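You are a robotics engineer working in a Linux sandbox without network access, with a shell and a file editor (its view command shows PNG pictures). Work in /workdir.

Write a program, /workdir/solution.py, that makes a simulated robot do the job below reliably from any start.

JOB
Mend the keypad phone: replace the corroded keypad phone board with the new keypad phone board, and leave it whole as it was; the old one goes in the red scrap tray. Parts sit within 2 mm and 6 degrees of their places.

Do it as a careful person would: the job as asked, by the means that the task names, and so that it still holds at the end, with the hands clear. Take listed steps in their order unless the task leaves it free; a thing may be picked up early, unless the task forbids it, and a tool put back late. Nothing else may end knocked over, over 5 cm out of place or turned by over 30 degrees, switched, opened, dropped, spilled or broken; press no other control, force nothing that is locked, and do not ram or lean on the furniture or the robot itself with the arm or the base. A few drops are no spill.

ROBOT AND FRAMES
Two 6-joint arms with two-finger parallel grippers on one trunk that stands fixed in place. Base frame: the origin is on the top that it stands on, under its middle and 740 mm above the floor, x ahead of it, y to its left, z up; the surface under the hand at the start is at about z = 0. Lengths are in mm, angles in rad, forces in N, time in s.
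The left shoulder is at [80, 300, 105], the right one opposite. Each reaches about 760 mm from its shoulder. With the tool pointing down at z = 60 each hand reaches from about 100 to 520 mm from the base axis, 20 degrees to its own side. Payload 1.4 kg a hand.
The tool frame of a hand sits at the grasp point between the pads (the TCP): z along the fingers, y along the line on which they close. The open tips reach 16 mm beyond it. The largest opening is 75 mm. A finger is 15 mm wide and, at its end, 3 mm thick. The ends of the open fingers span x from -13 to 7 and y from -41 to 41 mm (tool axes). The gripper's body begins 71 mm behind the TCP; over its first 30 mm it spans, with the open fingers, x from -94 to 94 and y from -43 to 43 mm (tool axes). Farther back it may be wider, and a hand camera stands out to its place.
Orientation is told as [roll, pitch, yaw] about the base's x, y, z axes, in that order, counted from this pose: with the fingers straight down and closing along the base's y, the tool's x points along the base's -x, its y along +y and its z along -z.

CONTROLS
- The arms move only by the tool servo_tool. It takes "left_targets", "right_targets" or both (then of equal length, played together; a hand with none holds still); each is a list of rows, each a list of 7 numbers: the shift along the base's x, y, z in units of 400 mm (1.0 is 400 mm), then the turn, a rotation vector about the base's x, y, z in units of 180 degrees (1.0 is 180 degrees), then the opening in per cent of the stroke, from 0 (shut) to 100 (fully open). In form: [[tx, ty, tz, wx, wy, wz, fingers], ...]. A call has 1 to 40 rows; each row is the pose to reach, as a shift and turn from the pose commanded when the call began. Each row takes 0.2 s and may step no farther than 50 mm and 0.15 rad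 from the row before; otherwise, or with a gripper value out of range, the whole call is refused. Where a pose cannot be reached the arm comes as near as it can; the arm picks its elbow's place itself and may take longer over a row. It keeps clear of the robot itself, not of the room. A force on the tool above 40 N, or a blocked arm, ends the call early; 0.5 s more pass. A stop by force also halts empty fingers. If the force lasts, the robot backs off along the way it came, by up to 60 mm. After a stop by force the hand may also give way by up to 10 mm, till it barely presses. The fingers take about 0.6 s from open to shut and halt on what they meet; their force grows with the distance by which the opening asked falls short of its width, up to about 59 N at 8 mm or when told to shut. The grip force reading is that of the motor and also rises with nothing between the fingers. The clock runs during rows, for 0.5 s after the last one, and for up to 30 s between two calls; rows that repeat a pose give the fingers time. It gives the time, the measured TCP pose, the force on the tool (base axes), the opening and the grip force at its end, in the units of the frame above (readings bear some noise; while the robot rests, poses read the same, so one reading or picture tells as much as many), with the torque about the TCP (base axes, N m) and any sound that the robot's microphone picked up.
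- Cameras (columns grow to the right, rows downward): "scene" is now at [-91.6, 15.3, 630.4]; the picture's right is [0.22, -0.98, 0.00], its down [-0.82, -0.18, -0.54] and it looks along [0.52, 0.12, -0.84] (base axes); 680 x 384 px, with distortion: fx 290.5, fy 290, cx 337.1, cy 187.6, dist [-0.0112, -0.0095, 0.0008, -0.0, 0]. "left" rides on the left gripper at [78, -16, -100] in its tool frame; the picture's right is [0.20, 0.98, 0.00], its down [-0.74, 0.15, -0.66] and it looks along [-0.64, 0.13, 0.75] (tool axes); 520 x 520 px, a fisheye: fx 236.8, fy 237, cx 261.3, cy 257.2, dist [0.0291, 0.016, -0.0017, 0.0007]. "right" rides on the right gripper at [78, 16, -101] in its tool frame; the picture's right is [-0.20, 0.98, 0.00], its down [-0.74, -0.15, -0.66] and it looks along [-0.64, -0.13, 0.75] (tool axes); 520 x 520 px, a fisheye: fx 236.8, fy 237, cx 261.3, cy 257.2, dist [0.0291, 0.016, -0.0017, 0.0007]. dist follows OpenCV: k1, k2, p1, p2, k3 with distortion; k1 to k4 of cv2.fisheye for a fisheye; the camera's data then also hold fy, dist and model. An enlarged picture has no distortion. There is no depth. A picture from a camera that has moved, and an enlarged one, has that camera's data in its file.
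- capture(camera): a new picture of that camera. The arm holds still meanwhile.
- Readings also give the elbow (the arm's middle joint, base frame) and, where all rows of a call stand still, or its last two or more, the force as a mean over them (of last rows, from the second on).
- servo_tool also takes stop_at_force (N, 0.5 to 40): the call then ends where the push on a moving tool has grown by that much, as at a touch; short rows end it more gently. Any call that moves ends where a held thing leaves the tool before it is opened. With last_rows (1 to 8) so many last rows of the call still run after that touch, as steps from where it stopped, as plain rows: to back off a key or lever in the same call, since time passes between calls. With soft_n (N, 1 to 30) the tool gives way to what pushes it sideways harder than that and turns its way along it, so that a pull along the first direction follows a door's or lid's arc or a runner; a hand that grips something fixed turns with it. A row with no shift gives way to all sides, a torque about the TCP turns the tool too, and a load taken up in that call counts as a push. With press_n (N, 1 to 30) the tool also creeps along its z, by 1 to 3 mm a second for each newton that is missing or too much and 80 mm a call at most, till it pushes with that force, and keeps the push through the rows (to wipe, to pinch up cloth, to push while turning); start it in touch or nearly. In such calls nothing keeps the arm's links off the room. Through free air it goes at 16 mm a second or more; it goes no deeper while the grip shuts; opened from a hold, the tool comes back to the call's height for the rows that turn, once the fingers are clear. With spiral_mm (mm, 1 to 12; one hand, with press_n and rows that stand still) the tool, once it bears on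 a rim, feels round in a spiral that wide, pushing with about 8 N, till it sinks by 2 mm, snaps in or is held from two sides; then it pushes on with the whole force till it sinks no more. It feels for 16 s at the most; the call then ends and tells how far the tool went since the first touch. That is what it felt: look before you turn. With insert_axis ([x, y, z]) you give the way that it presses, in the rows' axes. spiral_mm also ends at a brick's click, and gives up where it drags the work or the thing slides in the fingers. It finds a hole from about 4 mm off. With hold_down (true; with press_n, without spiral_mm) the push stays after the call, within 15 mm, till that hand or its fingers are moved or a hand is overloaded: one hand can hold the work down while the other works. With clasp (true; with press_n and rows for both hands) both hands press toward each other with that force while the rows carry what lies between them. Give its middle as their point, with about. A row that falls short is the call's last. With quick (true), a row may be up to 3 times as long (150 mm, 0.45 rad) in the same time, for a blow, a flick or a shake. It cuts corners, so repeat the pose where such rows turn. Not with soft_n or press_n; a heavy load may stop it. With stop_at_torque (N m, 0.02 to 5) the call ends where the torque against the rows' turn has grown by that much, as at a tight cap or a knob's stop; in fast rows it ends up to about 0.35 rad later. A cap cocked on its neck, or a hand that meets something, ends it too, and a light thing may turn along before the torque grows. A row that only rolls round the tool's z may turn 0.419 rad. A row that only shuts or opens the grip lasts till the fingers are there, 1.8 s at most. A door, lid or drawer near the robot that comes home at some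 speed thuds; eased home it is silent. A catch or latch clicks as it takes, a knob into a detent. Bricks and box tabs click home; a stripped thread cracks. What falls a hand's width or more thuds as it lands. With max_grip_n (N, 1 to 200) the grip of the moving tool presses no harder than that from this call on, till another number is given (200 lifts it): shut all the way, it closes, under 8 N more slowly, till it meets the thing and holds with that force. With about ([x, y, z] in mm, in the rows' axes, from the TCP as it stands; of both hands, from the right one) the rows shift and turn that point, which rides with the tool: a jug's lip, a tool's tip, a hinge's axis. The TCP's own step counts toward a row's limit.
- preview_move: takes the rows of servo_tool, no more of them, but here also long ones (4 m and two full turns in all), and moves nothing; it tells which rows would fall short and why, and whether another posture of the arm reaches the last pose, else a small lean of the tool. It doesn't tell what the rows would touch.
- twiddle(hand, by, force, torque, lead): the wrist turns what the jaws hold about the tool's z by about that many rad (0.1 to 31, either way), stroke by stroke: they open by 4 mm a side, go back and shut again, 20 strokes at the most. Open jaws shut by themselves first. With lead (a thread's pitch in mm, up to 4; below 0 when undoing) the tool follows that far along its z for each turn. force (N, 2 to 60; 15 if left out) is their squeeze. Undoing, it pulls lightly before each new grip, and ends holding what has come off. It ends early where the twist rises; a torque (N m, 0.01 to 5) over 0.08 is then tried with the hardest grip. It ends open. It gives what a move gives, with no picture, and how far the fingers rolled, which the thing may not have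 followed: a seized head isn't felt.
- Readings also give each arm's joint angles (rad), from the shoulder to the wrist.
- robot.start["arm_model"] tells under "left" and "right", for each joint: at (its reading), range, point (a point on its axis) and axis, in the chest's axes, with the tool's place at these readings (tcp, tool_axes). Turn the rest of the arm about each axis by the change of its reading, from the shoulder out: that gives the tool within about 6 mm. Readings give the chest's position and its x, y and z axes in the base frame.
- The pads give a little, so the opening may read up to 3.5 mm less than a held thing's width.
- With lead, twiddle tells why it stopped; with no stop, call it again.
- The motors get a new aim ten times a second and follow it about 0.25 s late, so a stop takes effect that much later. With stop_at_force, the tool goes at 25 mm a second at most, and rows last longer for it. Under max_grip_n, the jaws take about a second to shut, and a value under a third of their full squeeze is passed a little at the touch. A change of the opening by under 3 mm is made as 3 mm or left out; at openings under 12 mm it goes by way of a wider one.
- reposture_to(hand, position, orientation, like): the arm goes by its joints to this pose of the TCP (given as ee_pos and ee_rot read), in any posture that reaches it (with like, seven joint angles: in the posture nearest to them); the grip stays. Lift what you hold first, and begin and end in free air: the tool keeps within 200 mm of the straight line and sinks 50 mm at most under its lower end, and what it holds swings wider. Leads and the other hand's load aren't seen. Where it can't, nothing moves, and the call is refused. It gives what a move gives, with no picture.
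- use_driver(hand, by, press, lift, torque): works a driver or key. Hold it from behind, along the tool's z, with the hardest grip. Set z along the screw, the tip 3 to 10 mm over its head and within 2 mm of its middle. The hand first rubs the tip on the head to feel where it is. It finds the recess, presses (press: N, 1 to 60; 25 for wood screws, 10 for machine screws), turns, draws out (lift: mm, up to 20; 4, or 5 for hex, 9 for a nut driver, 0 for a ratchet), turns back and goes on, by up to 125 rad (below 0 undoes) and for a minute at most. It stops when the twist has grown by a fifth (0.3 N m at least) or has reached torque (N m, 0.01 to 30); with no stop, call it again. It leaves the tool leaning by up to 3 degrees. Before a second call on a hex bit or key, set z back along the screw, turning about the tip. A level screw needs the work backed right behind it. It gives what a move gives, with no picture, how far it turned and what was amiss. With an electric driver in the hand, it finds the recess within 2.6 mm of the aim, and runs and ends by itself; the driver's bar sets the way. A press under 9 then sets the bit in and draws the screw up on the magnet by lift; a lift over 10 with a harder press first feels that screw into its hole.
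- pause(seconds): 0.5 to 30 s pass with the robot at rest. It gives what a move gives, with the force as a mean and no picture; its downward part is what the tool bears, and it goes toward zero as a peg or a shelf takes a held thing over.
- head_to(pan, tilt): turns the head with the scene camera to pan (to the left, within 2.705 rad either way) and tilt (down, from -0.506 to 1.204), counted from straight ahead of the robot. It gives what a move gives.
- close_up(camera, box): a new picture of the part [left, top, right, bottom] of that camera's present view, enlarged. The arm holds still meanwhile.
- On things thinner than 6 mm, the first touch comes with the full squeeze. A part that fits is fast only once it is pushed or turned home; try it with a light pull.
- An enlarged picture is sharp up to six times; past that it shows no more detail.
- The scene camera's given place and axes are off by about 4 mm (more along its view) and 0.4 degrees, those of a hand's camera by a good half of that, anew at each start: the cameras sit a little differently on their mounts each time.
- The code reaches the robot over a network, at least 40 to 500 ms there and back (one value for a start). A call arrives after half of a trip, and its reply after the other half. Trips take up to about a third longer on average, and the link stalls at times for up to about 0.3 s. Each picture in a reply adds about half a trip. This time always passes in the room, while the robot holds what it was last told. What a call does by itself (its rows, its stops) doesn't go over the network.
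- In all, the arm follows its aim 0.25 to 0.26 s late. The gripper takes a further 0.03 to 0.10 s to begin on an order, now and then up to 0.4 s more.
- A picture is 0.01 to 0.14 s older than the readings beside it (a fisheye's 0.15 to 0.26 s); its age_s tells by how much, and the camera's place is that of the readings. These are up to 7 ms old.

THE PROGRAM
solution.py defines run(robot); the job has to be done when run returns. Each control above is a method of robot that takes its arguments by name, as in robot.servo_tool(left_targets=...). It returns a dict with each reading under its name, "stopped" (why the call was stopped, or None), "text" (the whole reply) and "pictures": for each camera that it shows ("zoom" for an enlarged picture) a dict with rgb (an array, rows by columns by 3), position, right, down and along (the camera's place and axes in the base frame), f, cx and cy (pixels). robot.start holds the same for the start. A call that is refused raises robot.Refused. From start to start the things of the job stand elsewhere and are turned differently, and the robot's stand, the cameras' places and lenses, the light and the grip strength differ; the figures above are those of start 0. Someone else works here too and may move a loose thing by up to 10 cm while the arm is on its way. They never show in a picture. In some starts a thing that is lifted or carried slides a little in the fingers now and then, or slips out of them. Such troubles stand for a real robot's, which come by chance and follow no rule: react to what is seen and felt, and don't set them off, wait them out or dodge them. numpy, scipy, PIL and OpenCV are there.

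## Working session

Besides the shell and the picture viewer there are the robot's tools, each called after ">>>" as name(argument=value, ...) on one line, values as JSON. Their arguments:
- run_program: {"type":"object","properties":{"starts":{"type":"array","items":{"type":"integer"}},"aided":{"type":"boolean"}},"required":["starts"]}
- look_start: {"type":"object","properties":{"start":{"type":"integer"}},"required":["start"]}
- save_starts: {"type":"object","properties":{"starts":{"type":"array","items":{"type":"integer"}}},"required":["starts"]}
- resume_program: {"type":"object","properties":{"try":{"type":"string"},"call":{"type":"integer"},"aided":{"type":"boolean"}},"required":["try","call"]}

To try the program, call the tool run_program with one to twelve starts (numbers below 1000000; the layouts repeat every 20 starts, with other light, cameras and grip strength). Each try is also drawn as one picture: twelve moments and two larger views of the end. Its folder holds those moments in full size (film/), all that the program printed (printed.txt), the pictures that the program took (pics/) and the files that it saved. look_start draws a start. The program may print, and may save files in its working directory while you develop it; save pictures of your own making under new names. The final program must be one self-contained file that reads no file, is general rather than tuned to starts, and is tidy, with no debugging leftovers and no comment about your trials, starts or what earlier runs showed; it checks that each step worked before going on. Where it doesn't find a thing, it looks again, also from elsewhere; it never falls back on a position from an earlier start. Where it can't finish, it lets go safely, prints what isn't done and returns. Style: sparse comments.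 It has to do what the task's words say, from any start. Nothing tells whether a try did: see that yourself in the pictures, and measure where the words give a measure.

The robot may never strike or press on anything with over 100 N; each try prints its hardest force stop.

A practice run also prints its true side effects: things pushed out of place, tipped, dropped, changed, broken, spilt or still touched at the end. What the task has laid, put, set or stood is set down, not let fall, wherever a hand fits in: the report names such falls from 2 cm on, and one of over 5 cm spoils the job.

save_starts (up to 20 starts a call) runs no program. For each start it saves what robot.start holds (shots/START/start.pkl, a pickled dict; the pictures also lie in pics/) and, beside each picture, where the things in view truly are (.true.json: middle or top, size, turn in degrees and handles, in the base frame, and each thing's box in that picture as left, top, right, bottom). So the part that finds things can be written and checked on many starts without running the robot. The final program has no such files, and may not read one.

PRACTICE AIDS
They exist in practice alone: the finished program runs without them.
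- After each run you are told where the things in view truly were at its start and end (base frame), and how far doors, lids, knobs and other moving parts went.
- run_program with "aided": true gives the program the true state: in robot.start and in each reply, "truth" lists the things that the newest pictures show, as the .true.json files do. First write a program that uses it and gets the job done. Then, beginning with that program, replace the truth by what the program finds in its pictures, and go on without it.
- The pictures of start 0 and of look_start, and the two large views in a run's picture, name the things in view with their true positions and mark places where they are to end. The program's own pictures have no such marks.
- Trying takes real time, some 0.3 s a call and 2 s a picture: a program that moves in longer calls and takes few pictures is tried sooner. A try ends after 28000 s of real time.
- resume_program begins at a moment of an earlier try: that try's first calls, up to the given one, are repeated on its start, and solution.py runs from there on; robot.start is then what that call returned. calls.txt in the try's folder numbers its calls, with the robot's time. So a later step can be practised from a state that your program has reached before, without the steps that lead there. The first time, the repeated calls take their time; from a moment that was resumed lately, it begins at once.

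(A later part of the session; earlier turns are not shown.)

>>> run_program(starts=[304,313,306,329,323,330,335,331], aided=true)

```text
start 304: the program ran to its end; ended at 470 s after 254 calls; force stops 0; side effects: none; picture: runs/040_start304/film.png
truly, at the start (base frame, mm): phone clamp middle [331.0, 88.0, 18.0], turned -55.0 degrees; new keypad phone board middle [340.0, 300.0, 15.0], turned -90.0 degrees; blue front shell middle [331.0, 88.0, 22.0], turned -55.0 degrees; black middle frame middle [331.0, 88.0, 26.0], turned -55.0 degrees; blue battery cover middle [331.0, 88.0, 31.0], turned -55.0 degrees; red scrap tray inside top [343.0, -140.0, 8.0], turned -90.0 degrees; water damage lesson board middle [361.0, 130.0, 7.0], turned -90.0 degrees; red scrap tray middle [343.0, -140.0, 14.0], turned -90.0 degrees; leaflet middle [642.0, 174.0, 133.0], turned -90.0 degrees
truly, at the end (base frame, mm): phone clamp middle [331.0, 88.0, 18.0], turned -55.0 degrees; new keypad phone board middle [340.0, 300.0, 15.0], turned -90.0 degrees; blue front shell middle [331.0, 88.0, 22.0], turned -55.0 degrees; black middle frame middle [396.0, 46.0, 15.0], turned -46.0 degrees; blue battery cover middle [397.0, 45.0, 20.0], turned -46.0 degrees; corroded keypad phone board middle [332.0, 88.0, 24.0], turned -55.0 degrees; red scrap tray inside top [343.0, -140.0, 8.0], turned -90.0 degrees; water damage lesson board middle [362.0, 130.0, 7.0], turned -90.0 degrees; red scrap tray middle [343.0, -140.0, 14.0], turned -90.0 degrees; leaflet middle [642.0, 174.0, 133.0], turned -90.0 degrees
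15S the shell came out of the clamp with the frame; trying again
15F DROP back1 24 -60; the back of the phone slipped out of the fingers; trying again
REACH 127 row 3 (row 3: joint 4 at its end (1 is at the shoulder); short by 4.0 mm and 0.052 rad)
the left arm was cut short (out of reach); trying again
the left hand has not arrived; trying again
REACH 150 row 3 (row 3: joint 4 at its end (1 is at the shoulder); short by 7.0 mm and 0.052 rad)
the left arm was cut short (out of reach); trying again
REACH 152 row 2 (row 2: joint 4 at its end (1 is at the shoulder); short by 7.0 mm and 0.0 rad)
the left hand has not arrived; trying again
REACH 175 row 3 (row 3: joint 4 at its end (1 is at the shoulder); short by 8.0 mm and 0.052 rad)
the left arm was cut short (out of reach); trying again
REACH 177 row 2 (row 2: joint 4 at its end (1 is at the shoulder); short by 7.0 mm and 0.0 rad)
the left hand has not arrived; trying again
REACH 197 row 3 (row 3: joint 4 at its end (1 is at the shoulder); short by 7.0 mm and 0.052 rad)
the left arm was cut short (out of reach); trying again
REACH 199 row 2 (row 2: joint 4 at its end (1 is at the shoulder); short by 6.0 mm and 0.0 rad)
the left hand has not arrived; trying again
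REACH 219 row 3 (row 3: joint 4 at its end (1 is at the shoulder); short by 7.0 mm and 0.052 rad)
the left arm was cut short (out of reach); trying again
REACH 221 row 2 (row 2: joint 4 at its end (1 is at the shoulder); short by 7.0 mm and 0.0 rad)
REACH 234 row 3 (row 3: joint 4 at its end (1 is at the shoulder); short by 7.0 mm and 0.052 rad)
the left arm was cut short (out of reach); trying again
REACH 236 row 2 (row 2: joint 4 at its end (1 is at the shoulder); short by 5.0 mm and 0.0 rad)
REACH 251 row 2 (row 2: joint 4 at its end (1 is at the shoulder); short by 3.0 mm and 0.017 rad)
Stopped, as the left arm was cut short (out of reach). Not done: lay its back aside, scrap the corroded board, fit the new board, close the phone.
REACH 253 row 2 (row 2: joint 4 at its end (1 is at the shoulder); short by 7.0 mm and 0.0 rad)
REACH 254 row 2 (row 2: joint 4 at its end (1 is at the shoulder); short by 6.0 mm and 0.0 rad)

start 313: the program ran to its end; ended at 800 s after 355 calls; force stops 0; side effects: none; picture: runs/040_start313/film.png
truly, at the start (base frame, mm): phone clamp middle [320.0, 111.0, 18.0], turned -109.0 degrees; new keypad phone board middle [345.0, 320.0, 15.0], turned -90.0 degrees; blue front shell middle [320.0, 111.0, 22.0], turned -109.0 degrees; black middle frame middle [320.0, 111.0, 26.0], turned -109.0 degrees; blue battery cover middle [320.0, 111.0, 31.0], turned -109.0 degrees; red scrap tray inside top [345.0, -120.0, 8.0], turned -90.0 degrees; water damage lesson board middle [365.0, 150.0, 7.0], turned -90.0 degrees; red scrap tray middle [345.0, -120.0, 14.0], turned -90.0 degrees; leaflet middle [635.0, 150.0, 133.0], turned -90.0 degrees
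truly, at the end (base frame, mm): phone clamp middle [320.0, 111.0, 18.0], turned -109.0 degrees; new keypad phone board middle [320.0, 110.0, 24.0], turned -110.0 degrees; blue front shell middle [320.0, 111.0, 22.0], turned -109.0 degrees; black middle frame middle [320.0, 111.0, 26.0], turned -109.0 degrees; blue battery cover middle [320.0, 111.0, 32.0], turned -109.0 degrees; corroded keypad phone board middle [345.0, -122.0, 10.0], turned -90.0 degrees; red scrap tray inside top [345.0, -120.0, 8.0], turned -90.0 degrees; water damage lesson board middle [365.0, 150.0, 7.0], turned -90.0 degrees; red scrap tray middle [345.0, -120.0, 14.0], turned -90.0 degrees; leaflet middle [635.0, 150.0, 133.0], turned -90.0 degrees
3F DROP back1 12 -65; the back of the phone slipped out of the fingers; trying again
STOP 78 stopped in row 5 (left hand): the held thing left the tool; the commanded pose is now the 
the left arm was cut short (stopped in row 5 (left hand): the held thing left the tool; the commanded pose is now the measured one); trying again
the fingers find no room beside the back of the phone; trying again
DROP old -22 -84; the corroded board slipped out of the fingers; trying again
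DROP new 10 40; the new board slipped out of the fingers; trying again
the fingers find no room beside the new board; trying again
DROP back2 -22 -68; the back of the phone slipped out of the fingers; trying again
The phone is mended.

start 306: the program ran to its end; ended at 546 s after 267 calls; force stops 0; side effects: none; picture: runs/040_start306/film.png
truly, at the start (base frame, mm): phone clamp middle [393.0, 69.0, 18.0], turned -109.0 degrees; new keypad phone board middle [339.0, 322.0, 15.0], turned -91.0 degrees; blue front shell middle [393.0, 69.0, 22.0], turned -109.0 degrees; black middle frame middle [393.0, 69.0, 26.0], turned -109.0 degrees; blue battery cover middle [393.0, 69.0, 31.0], turned -109.0 degrees; red scrap tray inside top [330.0, -118.0, 8.0], turned -91.0 degrees; water damage lesson board middle [355.0, 152.0, 7.0], turned -91.0 degrees; red scrap tray middle [330.0, -118.0, 14.0], turned -91.0 degrees; leaflet middle [638.0, 77.0, 133.0], turned -91.0 degrees
truly, at the end (base frame, mm): phone clamp middle [393.0, 70.0, 18.0], turned -109.0 degrees; new keypad phone board middle [393.0, 69.0, 24.0], turned -109.0 degrees; blue front shell middle [393.0, 70.0, 22.0], turned -109.0 degrees; black middle frame middle [393.0, 70.0, 26.0], turned -109.0 degrees; blue battery cover middle [393.0, 70.0, 31.0], turned -109.0 degrees; corroded keypad phone board middle [331.0, -118.0, 10.0], turned -91.0 degrees; red scrap tray inside top [330.0, -118.0, 8.0], turned -91.0 degrees; water damage lesson board middle [355.0, 152.0, 7.0], turned -91.0 degrees; red scrap tray middle [330.0, -118.0, 14.0], turned -91.0 degrees; leaflet middle [638.0, 77.0, 133.0], turned -91.0 degrees
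9F DROP back1 -22 -84; the back of the phone slipped out of the fingers; trying again
DROP old 3 -69; the corroded board slipped out of the fingers; trying again
DROP new -14 68; the new board slipped out of the fingers; trying again
The phone is mended.

start 329: the program ran to its end; ended at 1248 s after 562 calls; force stops 0; side effects: none; picture: runs/040_start329/film.png
truly, at the start (base frame, mm): phone clamp middle [336.0, 150.0, 18.0], turned -70.0 degrees; new keypad phone board middle [322.0, 271.0, 15.0], turned -88.0 degrees; blue front shell middle [336.0, 150.0, 22.0], turned -70.0 degrees; black middle frame middle [336.0, 150.0, 26.0], turned -70.0 degrees; blue battery cover middle [336.0, 150.0, 31.0], turned -70.0 degrees; red scrap tray inside top [334.0, -169.0, 8.0], turned -88.0 degrees; red scrap tray middle [334.0, -169.0, 14.0], turned -88.0 degrees; water damage lesson board middle [347.0, 101.0, 7.0], turned -88.0 degrees; leaflet middle [642.0, 136.0, 133.0], turned -91.0 degrees
truly, at the end (base frame, mm): phone clamp middle [336.0, 151.0, 18.0], turned -70.0 degrees; new keypad phone board middle [336.0, 151.0, 24.0], turned -70.0 degrees; blue front shell middle [336.0, 151.0, 22.0], turned -70.0 degrees; black middle frame middle [336.0, 151.0, 26.0], turned -69.0 degrees; blue battery cover middle [336.0, 151.0, 31.0], turned -69.0 degrees; corroded keypad phone board middle [333.0, -170.0, 10.0], turned -88.0 degrees; red scrap tray inside top [334.0, -169.0, 8.0], turned -88.0 degrees; red scrap tray middle [334.0, -169.0, 14.0], turned -88.0 degrees; water damage lesson board middle [346.0, 101.0, 7.0], turned -88.0 degrees; leaflet middle [642.0, 136.0, 133.0], turned -91.0 degrees
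17S the shell came out of the clamp with the frame; trying again
18S the shell came out of the clamp with the frame; trying again
18S the shell came out of the clamp with the frame; trying again
17S the shell came out of the clamp with the frame; trying again
16S the shell came out of the clamp with the frame; trying again
16F DROP back1 -11 65; the back of the phone slipped out of the fingers; trying again
DROP old -11 -37; the corroded board slipped out of the fingers; trying again
DROP new -24 9; the new board slipped out of the fingers; trying again
The phone is mended.

start 323: the program ran to its end; ended at 923 s after 419 calls; force stops 0; side effects: none; picture: runs/040_start323/film.png
truly, at the start (base frame, mm): phone clamp middle [409.0, 55.0, 18.0], turned -70.0 degrees; new keypad phone board middle [318.0, 261.0, 15.0], turned -88.0 degrees; blue front shell middle [409.0, 55.0, 22.0], turned -70.0 degrees; black middle frame middle [409.0, 55.0, 26.0], turned -70.0 degrees; blue battery cover middle [409.0, 55.0, 31.0], turned -70.0 degrees; red scrap tray inside top [336.0, -179.0, 8.0], turned -88.0 degrees; red scrap tray middle [336.0, -179.0, 14.0], turned -88.0 degrees; water damage lesson board middle [345.0, 92.0, 7.0], turned -88.0 degrees; leaflet middle [635.0, 100.0, 133.0], turned -90.0 degrees
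truly, at the end (base frame, mm): phone clamp middle [408.0, 55.0, 18.0], turned -70.0 degrees; new keypad phone board middle [408.0, 55.0, 24.0], turned -70.0 degrees; blue front shell middle [408.0, 55.0, 22.0], turned -70.0 degrees; black middle frame middle [413.0, -21.0, 15.0], turned -70.0 degrees; blue battery cover middle [414.0, -23.0, 20.0], turned -70.0 degrees; corroded keypad phone board middle [336.0, -178.0, 10.0], turned -88.0 degrees; red scrap tray inside top [336.0, -179.0, 8.0], turned -88.0 degrees; red scrap tray middle [336.0, -179.0, 14.0], turned -88.0 degrees; water damage lesson board middle [345.0, 92.0, 7.0], turned -88.0 degrees; leaflet middle [635.0, 100.0, 133.0], turned -90.0 degrees
11F DROP back1 -23 56; the back of the phone slipped out of the fingers; trying again
DROP old -12 -71; the corroded board slipped out of the fingers; trying again
the fingers find no room beside the corroded board; trying again
DROP new -14 67; the new board slipped out of the fingers; trying again
DROP back2 -24 -27; the back of the phone slipped out of the fingers; trying again
REACH 260 row 2 (row 2: joint 4 at its end (1 is at the shoulder); short by 7.0 mm and 0.07 rad)
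the left arm was cut short (out of reach); trying again
REACH 275 row 2 (row 2: joint 4 at its end (1 is at the shoulder); short by 8.0 mm and 0.052 rad)
the left arm was cut short (out of reach); trying again
REACH 289 row 2 (row 2: joint 4 at its end (1 is at the shoulder); short by 10.0 mm and 0.087 rad)
the left arm was cut short (out of reach); trying again
REACH 304 row 2 (row 2: joint 4 at its end (1 is at the shoulder); short by 9.0 mm and 0.07 rad)
the left arm was cut short (out of reach); trying again
REACH 320 row 2 (row 2: joint 4 at its end (1 is at the shoulder); short by 9.0 mm and 0.07 rad)
the left arm was cut short (out of reach); trying again
REACH 336 row 2 (row 2: joint 4 at its end (1 is at the shoulder); short by 12.0 mm and 0.087 rad)
the left arm was cut short (out of reach); trying again
REACH 353 row 2 (row 2: joint 4 at its end (1 is at the shoulder); short by 9.0 mm and 0.07 rad)
the left arm was cut short (out of reach); trying again
REACH 368 row 2 (row 2: joint 4 at its end (1 is at the shoulder); short by 11.0 mm and 0.07 rad)
the left arm was cut short (out of reach); trying again
REACH 382 row 2 (row 2: joint 4 at its end (1 is at the shoulder); short by 11.0 mm and 0.07 rad)
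the left arm was cut short (out of reach); trying again
REACH 400 row 2 (row 2: joint 4 at its end (1 is at the shoulder); short by 9.0 mm and 0.07 rad)
the left arm was cut short (out of reach); trying again
REACH 415 row 2 (row 2: joint 4 at its end (1 is at the shoulder); short by 11.0 mm and 0.07 rad)
Stopped, as the left arm was cut short (out of reach). Not done: close the phone.

start 330: the program ran to its end; ended at 829 s after 331 calls; force stops 0; side effects: none; picture: runs/040_start330/film.png
truly, at the start (base frame, mm): phone clamp middle [352.0, 86.0, 18.0], turned -79.0 degrees; new keypad phone board middle [325.0, 341.0, 15.0], turned -89.0 degrees; blue front shell middle [352.0, 86.0, 22.0], turned -79.0 degrees; black middle frame middle [352.0, 86.0, 26.0], turned -79.0 degrees; blue battery cover middle [352.0, 86.0, 31.0], turned -79.0 degrees; red scrap tray inside top [333.0, -98.0, 8.0], turned -89.0 degrees; water damage lesson board middle [348.0, 172.0, 7.0], turned -89.0 degrees; red scrap tray middle [333.0, -98.0, 14.0], turned -89.0 degrees; leaflet middle [635.0, 200.0, 133.0], turned -90.0 degrees
truly, at the end (base frame, mm): phone clamp middle [352.0, 87.0, 18.0], turned -80.0 degrees; new keypad phone board middle [352.0, 87.0, 24.0], turned -79.0 degrees; blue front shell middle [352.0, 87.0, 22.0], turned -80.0 degrees; black middle frame middle [352.0, 87.0, 26.0], turned -79.0 degrees; blue battery cover middle [352.0, 87.0, 31.0], turned -79.0 degrees; corroded keypad phone board middle [333.0, -96.0, 10.0], turned -89.0 degrees; red scrap tray inside top [333.0, -98.0, 8.0], turned -89.0 degrees; water damage lesson board middle [348.0, 172.0, 7.0], turned -89.0 degrees; red scrap tray middle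 [333.0, -98.0, 14.0], turned -89.0 degrees; leaflet middle [635.0, 200.0, 133.0], turned -90.0 degrees
13F DROP back1 24 -61; the back of the phone slipped out of the fingers; trying again
REACH 75 row 5 (row 5: joint 4 at its end (1 is at the shoulder); short by 5.0 mm and 0.052 rad)
the left arm was cut short (out of reach); trying again
DROP old -19 -70; the corroded board slipped out of the fingers; trying again
DROP new 8 8; the new board slipped out of the fingers; trying again
The phone is mended.

start 335: the program ran to its end; ended at 438 s after 184 calls; force stops 0; side effects: none; picture: runs/040_start335/film.png
truly, at the start (base frame, mm): phone clamp middle [363.0, 74.0, 18.0], turned -37.0 degrees; new keypad phone board middle [334.0, 214.0, 15.0], turned -91.0 degrees; blue front shell middle [363.0, 74.0, 22.0], turned -37.0 degrees; black middle frame middle [363.0, 74.0, 26.0], turned -37.0 degrees; blue battery cover middle [363.0, 74.0, 31.0], turned -37.0 degrees; red scrap tray inside top [326.0, -226.0, 8.0], turned -91.0 degrees; red scrap tray middle [326.0, -226.0, 14.0], turned -91.0 degrees; water damage lesson board middle [351.0, 44.0, 7.0], turned -91.0 degrees; leaflet middle [635.0, 50.0, 133.0], turned -90.0 degrees
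truly, at the end (base frame, mm): phone clamp middle [362.0, 74.0, 18.0], turned -37.0 degrees; new keypad phone board middle [334.0, 214.0, 15.0], turned -91.0 degrees; keypad phone battery middle [325.0, 67.0, 36.0], turned -37.0 degrees; blue front shell middle [362.0, 74.0, 22.0], turned -37.0 degrees; black middle frame middle [336.0, 82.0, 33.0], turned -37.0 degrees; blue battery cover middle [274.0, -52.0, 6.0], turned -123.0 degrees; corroded keypad phone board middle [363.0, 74.0, 24.0], turned -37.0 degrees; red scrap tray inside top [326.0, -226.0, 8.0], turned -91.0 degrees; red scrap tray middle [326.0, -226.0, 14.0], turned -91.0 degrees; water damage lesson board middle [351.0, 44.0, 7.0], turned -91.0 degrees
16F DROP back1 22 -70; the back of the phone slipped out of the fingers; trying again
the fingers find no room beside the back of the phone; trying again
Stopped, as the corroded board cannot be made out. Not done: scrap the corroded board, fit the new board, close the phone.

start 331: the program ran to its end; ended at 571 s after 247 calls; force stops 0; side effects: none; picture: runs/040_start331/film.png
truly, at the start (base frame, mm): phone clamp middle [346.0, 30.0, 18.0], turned -83.0 degrees; new keypad phone board middle [338.0, 276.0, 15.0], turned -90.0 degrees; blue front shell middle [346.0, 30.0, 22.0], turned -83.0 degrees; black middle frame middle [346.0, 30.0, 26.0], turned -83.0 degrees; blue battery cover middle [346.0, 30.0, 31.0], turned -83.0 degrees; red scrap tray inside top [334.0, -164.0, 8.0], turned -90.0 degrees; red scrap tray middle [334.0, -164.0, 14.0], turned -90.0 degrees; water damage lesson board middle [356.0, 105.0, 7.0], turned -90.0 degrees; leaflet middle [639.0, 98.0, 133.0], turned -91.0 degrees
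truly, at the end (base frame, mm): phone clamp middle [346.0, 30.0, 18.0], turned -83.0 degrees; new keypad phone board middle [338.0, 276.0, 15.0], turned -90.0 degrees; blue front shell middle [346.0, 30.0, 22.0], turned -83.0 degrees; black middle frame middle [370.0, -42.0, 8.0], turned -82.0 degrees; blue battery cover middle [370.0, -42.0, 13.0], turned -82.0 degrees; corroded keypad phone board middle [346.0, 30.0, 24.0], turned -83.0 degrees; red scrap tray inside top [334.0, -164.0, 8.0], turned -90.0 degrees; red scrap tray middle [334.0, -164.0, 14.0], turned -90.0 degrees; water damage lesson board middle [356.0, 105.0, 7.0], turned -90.0 degrees; leaflet middle [639.0, 98.0, 133.0], turned -91.0 degrees
12F DROP back1 17 -69; the back of the phone slipped out of the fingers; trying again
REACH 58 row 3 (row 3: joint 4 at its end (1 is at the shoulder); short by 3.0 mm and 0.052 rad)
the left arm was cut short (out of reach); trying again
the back of the phone slipped out of the fingers; trying again
the back of the phone slipped out of the fingers; trying again
the fingers find no room beside the back of the phone; trying again
the fingers find no room beside the back of the phone; trying again
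the fingers find no room beside the back of the phone; trying again
the fingers find no room beside the back of the phone; trying again
the fingers find no room beside the back of the phone; trying again
the fingers find no room beside the back of the phone; trying again
the fingers find no room beside the back of the phone; trying again
Stopped, as the fingers find no room beside the back of the phone. Not done: lay its back aside, scrap the corroded board, fit the new board, close the phone.
```

```bash
cd /workdir; F='grep -v "> \(unbrace\|recover\|fetch\|lay_aside\)"'; cut -c1-190 runs/040_start335/trace.txt | sed -n '/> pull/,$p' | eval $F | grep -v "  pull" | head -60; echo =====; cut -c1-190 runs/040_start331/trace.txt | sed -n '/DROP back1/,$p' | eval $F | head -75
```

```text
[35 93s] > pull
[50 110s] HEARD pop, pop
[51 111s]   travel l [326.  98.  67.] miss [0.3 1.4 1.6] [-0.  -0.4 -0.1] calls 1
[52 111s]   m l ['phone', 'back '] 0.98/159 0.78/350 0.78/350 tip [-0.65 44.98 48.23] [ 0.2  0.1 -0.3]  rel [-0.08 45.03 16.37 -0.37 -2.59 -0.4 ]  inhand [ 0.58  0.01 -7.86 -0.6  -2.67 -0.06
[53 111s] shows True
[56 124s]   travel r [ 301. -400.  149.] miss [-1.4  0.1  0.7] [ 0.  -0.2  0. ] calls 1
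[57 124s]   m l ['back '] 0.96/156 tip [-0.1  -0.08 31.85] [0.6 2.6 0.1]   inhand [ 0.54 -0.03 -7.84 -0.61 -2.64 -0.09] f [0.6 0.2 0.5] op 45.8
[57 124s] DROP back1 22 -70 -0.07
[58 127s]   travel l [431.  44.  80.] miss [-1.2  0.8 -0.7] [-0.1  0.4 -0.4] calls 1
[61 133s] ! lay_aside back of the phone the back of the phone slipped out of the fingers
[63 135s] > find back of the phone
[64 137s]   travel l [431.  43.  84.] miss [-0.5 -0.6  2.7] [ 0.1 -0.7  0.2] calls 1
[65 137s]   glance left back of the phone True [432.95  33.43 -21.9 ] 50 [0.86, 0.91, 0.89, 0.83, 0.78, 0.72, 0.66, 0.61, 0.56]
[66 137s]   m l ['back '] 0.99/201 0.86/175 tip [ 2.93  3.99 91.04] [ 1.1 -0.6 -3. ]   f [ 2.  -0.2  0.1] op 30.0
[66 137s] > take back of the phone
[66 137s]   lean left 0
[66 137s] > grasp back of the phone 
[70 150s]   m l ['back '] 0.95/204 tip [-1.72 -0.27 46.5 ] [-0.7  0.1 -0.3]   f [-0.7  0.5 -0.3] op 56.0
[75 169s] ! grasp back of the phone  the fingers find no room beside the back of the phone
[75 169s] ! take back of the phone the fingers find no room beside the back of the phone
[75 169s] ! fetch back of the phone the fingers find no room beside the back of the phone
[75 169s] ! lay_aside back of the phone the fingers find no room beside the back of the phone
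[77 174s] > find back of the phone
[78 175s]   travel l [436.  37.  89.] miss [-1.5 -0.7 -3.1] [0.6 0.3 0. ] calls 1
[79 175s]   glance left back of the phone True [432.61  34.36 -22.92] 50 [0.61, 0.72, 0.84, 0.91, 0.9, 0.86, 0.81, 0.75, 0.7]
[80 175s]   m l ['back '] 1.00/213 0.86/184 tip [ 2.07 -3.01 96.22] [-0.6 -1.1  0.1]   f [-1.7  2.1 -0.4] op 56.0
[80 175s] > take back of the phone
[80 175s] > drag back of the phone 
[84 194s] > find back of the phone
[85 197s]   travel l [433.  34.  83.] miss [ 0.1 -0.5  4. ] [-0.3 -0.4 -0.3] calls 1
[86 197s]   glance left back of the phone True [437.9   33.61 -22.81] 50 [0.68, 0.75, 0.84, 0.89, 0.87, 0.81, 0.76, 0.7, 0.64]
[87 197s]   m l ['back '] 1.00/163 0.83/151 tip [-5.05  0.96 89.63] [-0.  -1.6 -0. ]   f [ 2.7 -0.6  1.6] op 12.2
[87 197s]   lean left 0
[87 197s] > grasp back of the phone 
[89 203s]   m l ['back '] 1.00/213 tip [ 0.6  -1.67 46.98] [-0.2 -0.2  0.1]   f [-0.1 -0.1 -0.7] op 55.8
[95 222s]   m l ['back '] 1.00/213 tip [ 0.92 -1.79 36.37] [-0.3  0.2  0.2]   f [ 0.9 -0.9 -0.8] op 55.8
[101 241s]   m l ['back '] 1.00/204 tip [ 0.09 -3.14 29.64] [-0.6 -0.1 -0. ]   f [0.  0.  3.4] op 55.8
[107 260s]   m l ['back '] 1.00/204 tip [-0.22 -3.09 29.87] [-0.9  0.2  0.1]   f [ 1.2 -0.1  3.4] op 55.6
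[113 279s]   m l ['back '] 1.00/203 tip [-0.34 -3.05 29.69] [-0.6  0.  -0.1]   f [0.2 0.2 3.6] op 55.8
[116 286s]   raise (16,) [-0.17  0.29 -1.7 ] [-6.2  4.1 -1.5]
[117 286s]   m l ['back '] 1.00/159 tip [-0.48 -0.1  29.66] [-0.1  0.4  0.1]   inhand [ 0.54  0.11 -4.36  0.05 -0.42 -0.11] f [-6.2  4.1 -1.5] op 46.0
[119 286s] spot [271.77 -58.25 -16.17] -34.40511484642991
[120 292s]   travel l [272. -55.  61.] miss [-0.2 -1.5 -0.6] [-0.2 -0.1 -0.3] calls 1
[121 292s]   m l ['back '] 0.99/158 tip [-0.42 -0.08 29.63] [0.1 0.4 0.1]   inhand [ 0.47  0.07 -4.33 -0.08 -0.4  -0.08] f [-0.1  1.2  0. ] op 46.0
[121 292s] > set_down 
[123 298s]   raise (-4,) [-0.3  -0.56 -0.6 ] [ 1.1 -0.8  0.2]
[124 299s]   raise (-4,) [ 0.   -0.46 -1.  ] [ 0.8 -0.2  0. ]
[125 300s]   raise (-4,) [-0.1  -0.06 -1.3 ] [ 0.7 -0.7  0. ]
[126 302s]   raise (-4,) [-0.3   0.24 -1.9 ] [ 0.9 -0.1  0. ]
[127 303s]   raise (-4,) [ 0.   -0.16 -2.  ] [ 0.  -0.5 -1.1]
[128 304s]   raise (-4,) [-0.1   0.04 -3.  ] [-0.5  1.1  0.6]
[129 306s]   raise (-4,) [-0.2   0.14 -6.2 ] [ 1.7 -1.2  3.8]
[129 306s] > release 9
[132 310s]   m l ['back '] 1.00/214 tip [-1.47  0.57 48.81] [0.9 0.  0. ]   f [ 0.7  1.2 -0.9] op 56.0
[132 310s] > scrap_old_board
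[132 310s] > find corroded board
[133 315s]   travel l [360.  66.  84.] miss [0.7 1.7 1.7] [-0.  -0.3  0.7] calls 1
[134 315s]   glance left corroded board True [368.95  64.02  -2.59] 50 [0.5, 0.5, 0.52, 0.5, 0.46, 0.44, 0.41, 0.4, 0.37]
[135 315s] ! measure corroded board the corroded board is not where it was
[136 323s]   travel l [369.  63.  86.] miss [-0.1  1.2 -1. ] [ 0.3  0.  -0.3] calls 1
=====
[48 83s] DROP back1 17 -69 0.01
[49 85s]   travel l [370. -36.  68.] miss [-0.1 -0.5 -1.4] [ 0.1  0.  -0. ] calls 1
[52 90s] ! lay_aside back of the phone the back of the phone slipped out of the fingers
[54 93s] > find back of the phone
[55 94s]   travel l [371. -36.  83.] miss [ 0.1 -0.4  2.2] [-0.5 -0.1 -0.1] calls 1
[56 94s]   glance left back of the phone True [372.08 -35.35  -4.4 ] 5 [0.67, 0.72, 0.78, 0.85, 0.88, 0.84, 0.78, 0.71, 0.65]
[57 94s]   m l ['back '] 0.94/169 0.82/149 tip [-1.68 12.68 69.42] [-23.1  -4.1   0.7]   f [ 5.3 -5.   1. ] op 30.1
[57 94s] > take back of the phone
[57 94s]   lean left 20
[57 94s] > grasp back of the phone 
[58 97s] REACH row 3 (row 3: joint 4 at its end (1 is at the shoulder); short by 3.0 mm and 0.052 rad)
[58 97s] ! grasp back of the phone  the left arm was cut short (out of reach)
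[58 97s] ! take back of the phone the left arm was cut short (out of reach)
[58 97s] ! fetch back of the phone the left arm was cut short (out of reach)
[58 97s] ! lay_aside back of the phone the left arm was cut short (out of reach)
[60 99s] > find back of the phone
[62 102s]   travel l [368. -28.  83.] miss [-2.   1.   1.6] [-0.6 -0.2 -0.3] calls 2
[63 102s]   glance left back of the phone True [369.64 -36.24  -2.58] 5 [0.7, 0.78, 0.85, 0.86, 0.81, 0.74, 0.65, 0.58, 0.51]
[64 102s]   m l ['back '] 0.97/208 0.86/184 tip [ 3.87 24.69 66.1 ] [-20.3 -18.7   3.3]   f [ 2.  -2.4  0.1] op 56.0
[64 102s] > take back of the phone
[64 102s] > drag back of the phone 
[68 120s] > find back of the phone
[69 122s]   travel l [365. -30.  83.] miss [0.2 2.4 2.5] [-0.6 -0.1 -0.1] calls 1
[70 122s]   glance left back of the phone True [366.89 -44.56  -8.92] 5 [0.73, 0.87, 0.88, 0.84, 0.76, 0.68, 0.61, 0.54, 0.47]
[71 122s]   m l ['back '] 0.94/198 0.86/179 tip [ 7.66 14.81 72.09] [  1.  -22.7   0.2]   f [-1.9  3.9 -2.4] op 12.2
[71 122s]   lean left 16
[71 122s] > grasp back of the phone 
[75 135s]   m l ['back '] 0.94/201 tip [ 0.73  1.79 47.75] [ -0.5 -16.   -0.2]   f [ 1.2 -2.4  0.3] op 55.8
[78 142s]   m l ['back '] 0.94/201 tip [ 0.3   0.71 38.28] [ -0.  -15.5  -0.1]   f [-0.5  1.5  0.3] op 55.8
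[84 160s]   m l ['back '] 0.94/201 tip [ 1.4  -0.58 28.09] [ -0.3 -15.8   0.1]   f [ 1.4 -0.6  1.6] op 55.8
[90 178s]   m l ['back '] 0.90/192 tip [ 1.23 -0.44 28.15] [ -0.1 -16.3   0.2]   f [-0.4  0.9  2.5] op 55.8
[96 197s]   m l ['back '] 0.89/181 tip [ 0.88 -2.05 28.32] [ -0.6 -16.5  -0.1]   f [ 0.6 -0.5  3.8] op 55.8
[97 200s] ! grasp back of the phone  the back of the phone slipped out of the fingers
[97 200s] ! take back of the phone the back of the phone slipped out of the fingers
[97 200s] ! fetch back of the phone the back of the phone slipped out of the fingers
[97 200s] ! lay_aside back of the phone the back of the phone slipped out of the fingers
[99 204s] > find back of the phone
[100 205s]   travel l [356. -48.  82.] miss [-1.2  0.2  3. ] [-0.8 -0.7 -0.3] calls 1
[101 205s]   glance left back of the phone True [367.38 -45.2  -10.38] 5 [0.61, 0.68, 0.81, 0.87, 0.86, 0.79, 0.72, 0.64, 0.58]
[102 205s]   m l ['back '] 0.94/192 0.86/174 tip [-4.06 -0.65 70.09] [  1.1 -17.6   0.4]   f [ 2.2 -1.3  0.2] op 30.1
[102 205s] > take back of the phone
[102 205s]   lean left 16
[102 205s] > grasp back of the phone 
[105 214s]   m l ['back '] 0.90/192 tip [-0.41  0.01 47.6 ] [  0.1 -15.6   0.1]   f [ 0.8 -0.8 -0.2] op 56.0
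[110 229s]   m l ['back '] 0.93/198 tip [ 0.07  0.97 37.11] [ -0.3 -16.2   0.1]   f [-0.7  0.9 -0.7] op 56.0
[116 247s]   m l ['back '] 0.91/194 tip [ 1.48  1.75 29.22] [  0.5 -15.3  -0.1]   f [-1.4  0.9  4.8] op 56.2
[122 265s]   m l ['back '] 0.95/203 tip [-0.66 -1.51 29.9 ] [ -0.7 -16.8  -0.2]   f [0.7 0.4 5.3] op 56.0
[128 283s]   m l ['back '] 0.90/191 tip [ 1.46 -1.53 29.46] [ -0.2 -15.8  -0.1]   f [ 0.8 -0.7  5.6] op 56.0
[129 286s] ! grasp back of the phone  the back of the phone slipped out of the fingers
[129 286s] ! take back of the phone the back of the phone slipped out of the fingers
[129 286s] ! fetch back of the phone the back of the phone slipped out of the fingers
[129 286s] ! lay_aside back of the phone the back of the phone slipped out of the fingers
[131 291s] > find back of the phone
[132 292s]   travel l [357. -46.  81.] miss [-0.5 -0.7  3.7] [-0.8 -0.6 -0.1] calls 1
[133 292s]   glance left back of the phone True [369.   -44.52 -10.38] 5 [0.61, 0.68, 0.82, 0.89, 0.85, 0.79, 0.71, 0.64, 0.57]
[134 292s]   m l ['back '] 0.98/198 0.85/173 tip [-7.58 -0.58 73.54] [  0.7 -17.    0.2]   f [ 1.1 -2.   0.5] op 30.1
[134 292s] > take back of the phone
[134 292s]   lean left 16
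[134 292s] > grasp back of the phone 
[136 298s]   m l ['back '] 0.96/205 tip [-1.13 -0.12 48.23] [  0.2 -15.9  -0.3]   f [-0.6  0.5 -0.3] op 56.0
[138 302s]   m l ['back '] 0.95/204 tip [ 0.6   0.51 37.83] [  0.  -15.8  -0. ]   f [-1.1  1.8  0.1] op 56.0
[143 320s] ! grasp back of the phone  the fingers find no room beside the back of the phone
[143 320s] ! take back of the phone the fingers find no room beside the back of the phone
[143 320s] ! fetch back of the phone the fingers find no room beside the back of the phone
[143 320s] ! lay_aside back of the phone the fingers find no room beside the back of the phone
[145 324s] > find back of the phone
[146 325s]   travel l [364. -44.  82.] miss [-0.8 -0.6  2.9] [-0.6 -0.3 -0.1] calls 1
[147 325s]   glance left back of the phone True [369.25 -43.85  -9.69] 5 [0.6, 0.7, 0.84, 0.91, 0.87, 0.79, 0.72, 0.64, 0.57]
[148 325s]   m l ['back '] 0.97/208 0.86/184 tip [-1.35  1.05 74.47] [  0.5 -17.4   0.2]   f [ 0.8 -0.4  0.4] op 56.0
[148 325s] > take back of the phone
[148 325s]   lean left 16
[148 325s] > grasp back of the phone 
[150 331s]   m l ['back '] 0.96/205 tip [ 0.22 -0.24 48.33] [ -0.1 -15.8   0.1]   f [ 0.4 -0.8  0.7] op 56.0
[152 334s]   m l ['back '] 0.96/205 tip [-0.1  -0.21 36.88] [  0.  -15.7  -0.1]   f [-0.4  0.7  0.5] op 56.0
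[157 352s] ! grasp back of the phone  the fingers find no room beside the back of the phone
```

```bash
cd /workdir; for d in runs/03[59]* runs/040* runs/031*; do echo -n "$(basename $d): "; grep -E "HEARD|shows|> pull|DROP|left the tool" $d/trace.txt | grep -v "^.*! " | sed -E 's/.*HEARD //; s/.*shows True/F/; s/.*shows False/S/; s/.*> pull/|/; s/.*DROP ([a-z0-9]+).*/D:\1/; s/.*STOPPED.*/SLIP/' | tr '\n' ' '; echo; done
```

```text
035_start114: | pop pop F snap snap 
035_start117: | pop S snap | pop pop F snap snap 
035_start200: | pop S snap | pop, pop S snap snap | pop F snap 
035_start201: | pop F SLIP SLIP snap 
035_start202: | pop SLIP S snap | pop pop F snap SLIP SLIP 
035_start204: | pop F snap 
035_start207: | pop F snap 
035_start215: | pop, pop snap F snap 
039_start304: | pop S snap | pop F D:back1 
039_start306: | SLIP pop, pop F D:back1 D:old 
039_start307: | pop pop F D:back1 snap D:old D:new D:back2 snap 
039_start309: | pop F D:back1 D:old D:new snap 
039_start313: | pop F D:back1 SLIP D:old SLIP SLIP 
039_start318: | pop S snap | pop F D:back1 D:old D:new snap 
040_start304: | pop S snap | pop, pop snap F D:back1 
040_start306: | pop F D:back1 D:old D:new snap 
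040_start313: | pop F D:back1 SLIP D:old D:new D:back2 snap 
040_start323: | pop F D:back1 D:old D:new D:back2 
040_start329: | pop S snap | pop pop S snap snap | pop pop S snap snap | pop S snap | pop S snap pop snap | pop, pop snap F D:back1 D:old D:new snap 
040_start330: | pop F D:back1 D:old D:new snap 
040_start331: | pop F D:back1 
040_start335: | pop, pop F D:back1 
031_start107: pop F snap 
031_start112: pop pop F snap snap 
031_start113: pop pop S snap pop S snap pop F snap snap 
031_start114: pop pop S snap pop S snap pop S snap pop S snap S snap pop, pop S snap pop S snap pop S snap pop S S snap 
031_start116: pop pop S snap pop F snap snap 
031_start117: pop S snap pop pop F SLIP snap snap 
031_start118: pop pop S snap, snap pop F snap 
031_start119: pop pop S snap pop F snap, snap 
```

```bash
cd /workdir; ls; wc -l src/*; cat dev/mk.sh; cat src/a_geom.py
```

```text
__pycache__
dev
old
pics
runs
shots
solution.py
src
start0
  139 src/a_geom.py
  173 src/b_vision.py
  202 src/c_hand.py
   95 src/d_things.py
  627 src/e_job.py
 1236 total
cat src/a_geom.py src/b_vision.py src/c_hand.py src/d_things.py src/e_job.py > solution.py
for f in "$@"; do cat dev/$f.py >> solution.py; done
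python3 -m py_compile solution.py
import copy
import math
from collections import namedtuple
from contextlib import suppress
from itertools import cycle

import cv2
import numpy as np
from scipy.optimize import least_squares
from scipy.spatial import ConvexHull
from scipy.spatial.transform import Rotation

inv = np.linalg.inv
norm = np.linalg.norm
DOWN = np.diag([-1.0, 1.0, -1.0])


class Trouble(Exception):
    """A step can't be completed."""


class Setback(Trouble):
    """A thing has slipped or moved, or a move went wrong; the step can be tried again."""


class Stop(Setback):
    """An arm has met a force or a limit."""


# ---------------------------------------------------------------- geometry

def rot(vector):
    return Rotation.from_rotvec(vector).as_matrix()


def rotvec(matrix):
    return Rotation.from_matrix(matrix[:3, :3]).as_rotvec()


def pose(position=(0, 0, 0), axes=np.eye(3)):
    T = np.eye(4)
    T[:3, :3], T[:3, 3] = axes, position
    return T


def flat(x, y, z, yaw=0.0):
    return pose((x, y, z), rot((0, 0, yaw)))


def twist(x):
    return pose(x[:3], rot(x[3:]))


def gap(goal, now):
    """Shift and turn, in the common frame, that lead from one pose to another."""
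    return np.r_[goal[:3, 3] - now[:3, 3], rotvec(goal[:3, :3] @ now[:3, :3].T)]


def moved(T, step):
    return pose(T[:3, 3] + step[:3], rot(step[3:]) @ T[:3, :3])


def lifted(T, height):
    return pose(T[:3, 3] + (0, 0, height), T[:3, :3])


def apply(T, points):
    return np.asarray(points, float) @ T[:3, :3].T + T[:3, 3]


def yaw_of(T):
    return math.atan2(-T[0, 1], T[1, 1])


def tilt_of(T):
    return math.degrees(math.acos(min(1.0, T[2, 2])))


def wrap(angle):
    return (angle + math.pi) % (2 * math.pi) - math.pi


def box(x0, x1, y0, y1, z0, z1):
    return np.array([(x, y, z) for x in (x0, x1) for y in (y0, y1) for z in (z0, z1)], float)


def rectangle(x0, x1, y0, y1, z, corner=0.0):
    c = corner
    return [((x, y0 + c, z), (x, y1 - c, z)) for x in (x0, x1)] + \
           [((x0 + c, y, z), (x1 - c, y, z)) for y in (y0, y1)]


def slab(x0, x1, y0, y1, z0, z1, corner=0.0):
    """A thin block's outline: the lower edge of each side that is in view, else the upper."""
    outward = np.array([(-1, 0, 0), (1, 0, 0), (0, -1, 0), (0, 1, 0)])
    return [(*edge, sign * normal) for z, sign in ((z0, 1), (z1, -1))
            for edge, normal in zip(rectangle(x0, x1, y0, y1, z, corner), outward)]


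def circle(x, y, z, radius, sides=12):
    p = [(x + radius * math.cos(a), y + radius * math.sin(a), z)
         for a in np.linspace(0, 2 * math.pi, sides + 1)]
    return list(zip(p, p[1:]))


def faces_of(solid):
    return np.unique(np.round(ConvexHull(solid).equations, 6), axis=0)


def hidden(points, eye, solids, skin=0.12):
    """Which points lie behind one of the convex solids (given by their faces)."""
    out = np.zeros(len(points), bool)
    for faces in solids:
        depth = points @ faces[:, :3].T + faces[:, 3] + skin
        slope = (eye - points) @ faces[:, :3].T
        slope[slope == 0] = 1e-12
        t = -depth / slope
        enter = np.where(slope < 0, t, 0).max(1).clip(0, None)
        out |= enter < np.where(slope > 0, t, 1).min(1).clip(None, 1)
    return out


class Shape:
    """Sample points on a thing's edges, and the solids that may hide them."""

    def __init__(self, edges, solids=(), spacing=1.5):
        samples = []
        for a, b, *facing in edges:
            a, b = np.array(a, float), np.array(b, float)
            n = max(1, int(norm(b - a) / spacing))
            samples += [(a + (b - a) * (k + 1) / (n + 1), (b - a) / norm(b - a),
                         facing[0] if facing else np.zeros(3)) for k in range(n)]
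        self.points, self.along, self.facing = map(np.array, zip(*samples))
        self.solids = list(solids)
        self.faces = [faces_of(s) for s in solids]

    def visible(self, eye, others):
        turned_away = ((eye - self.points) * self.facing).sum(1) < 0
        return ~(turned_away | hidden(self.points, eye, self.faces + list(others)))
```

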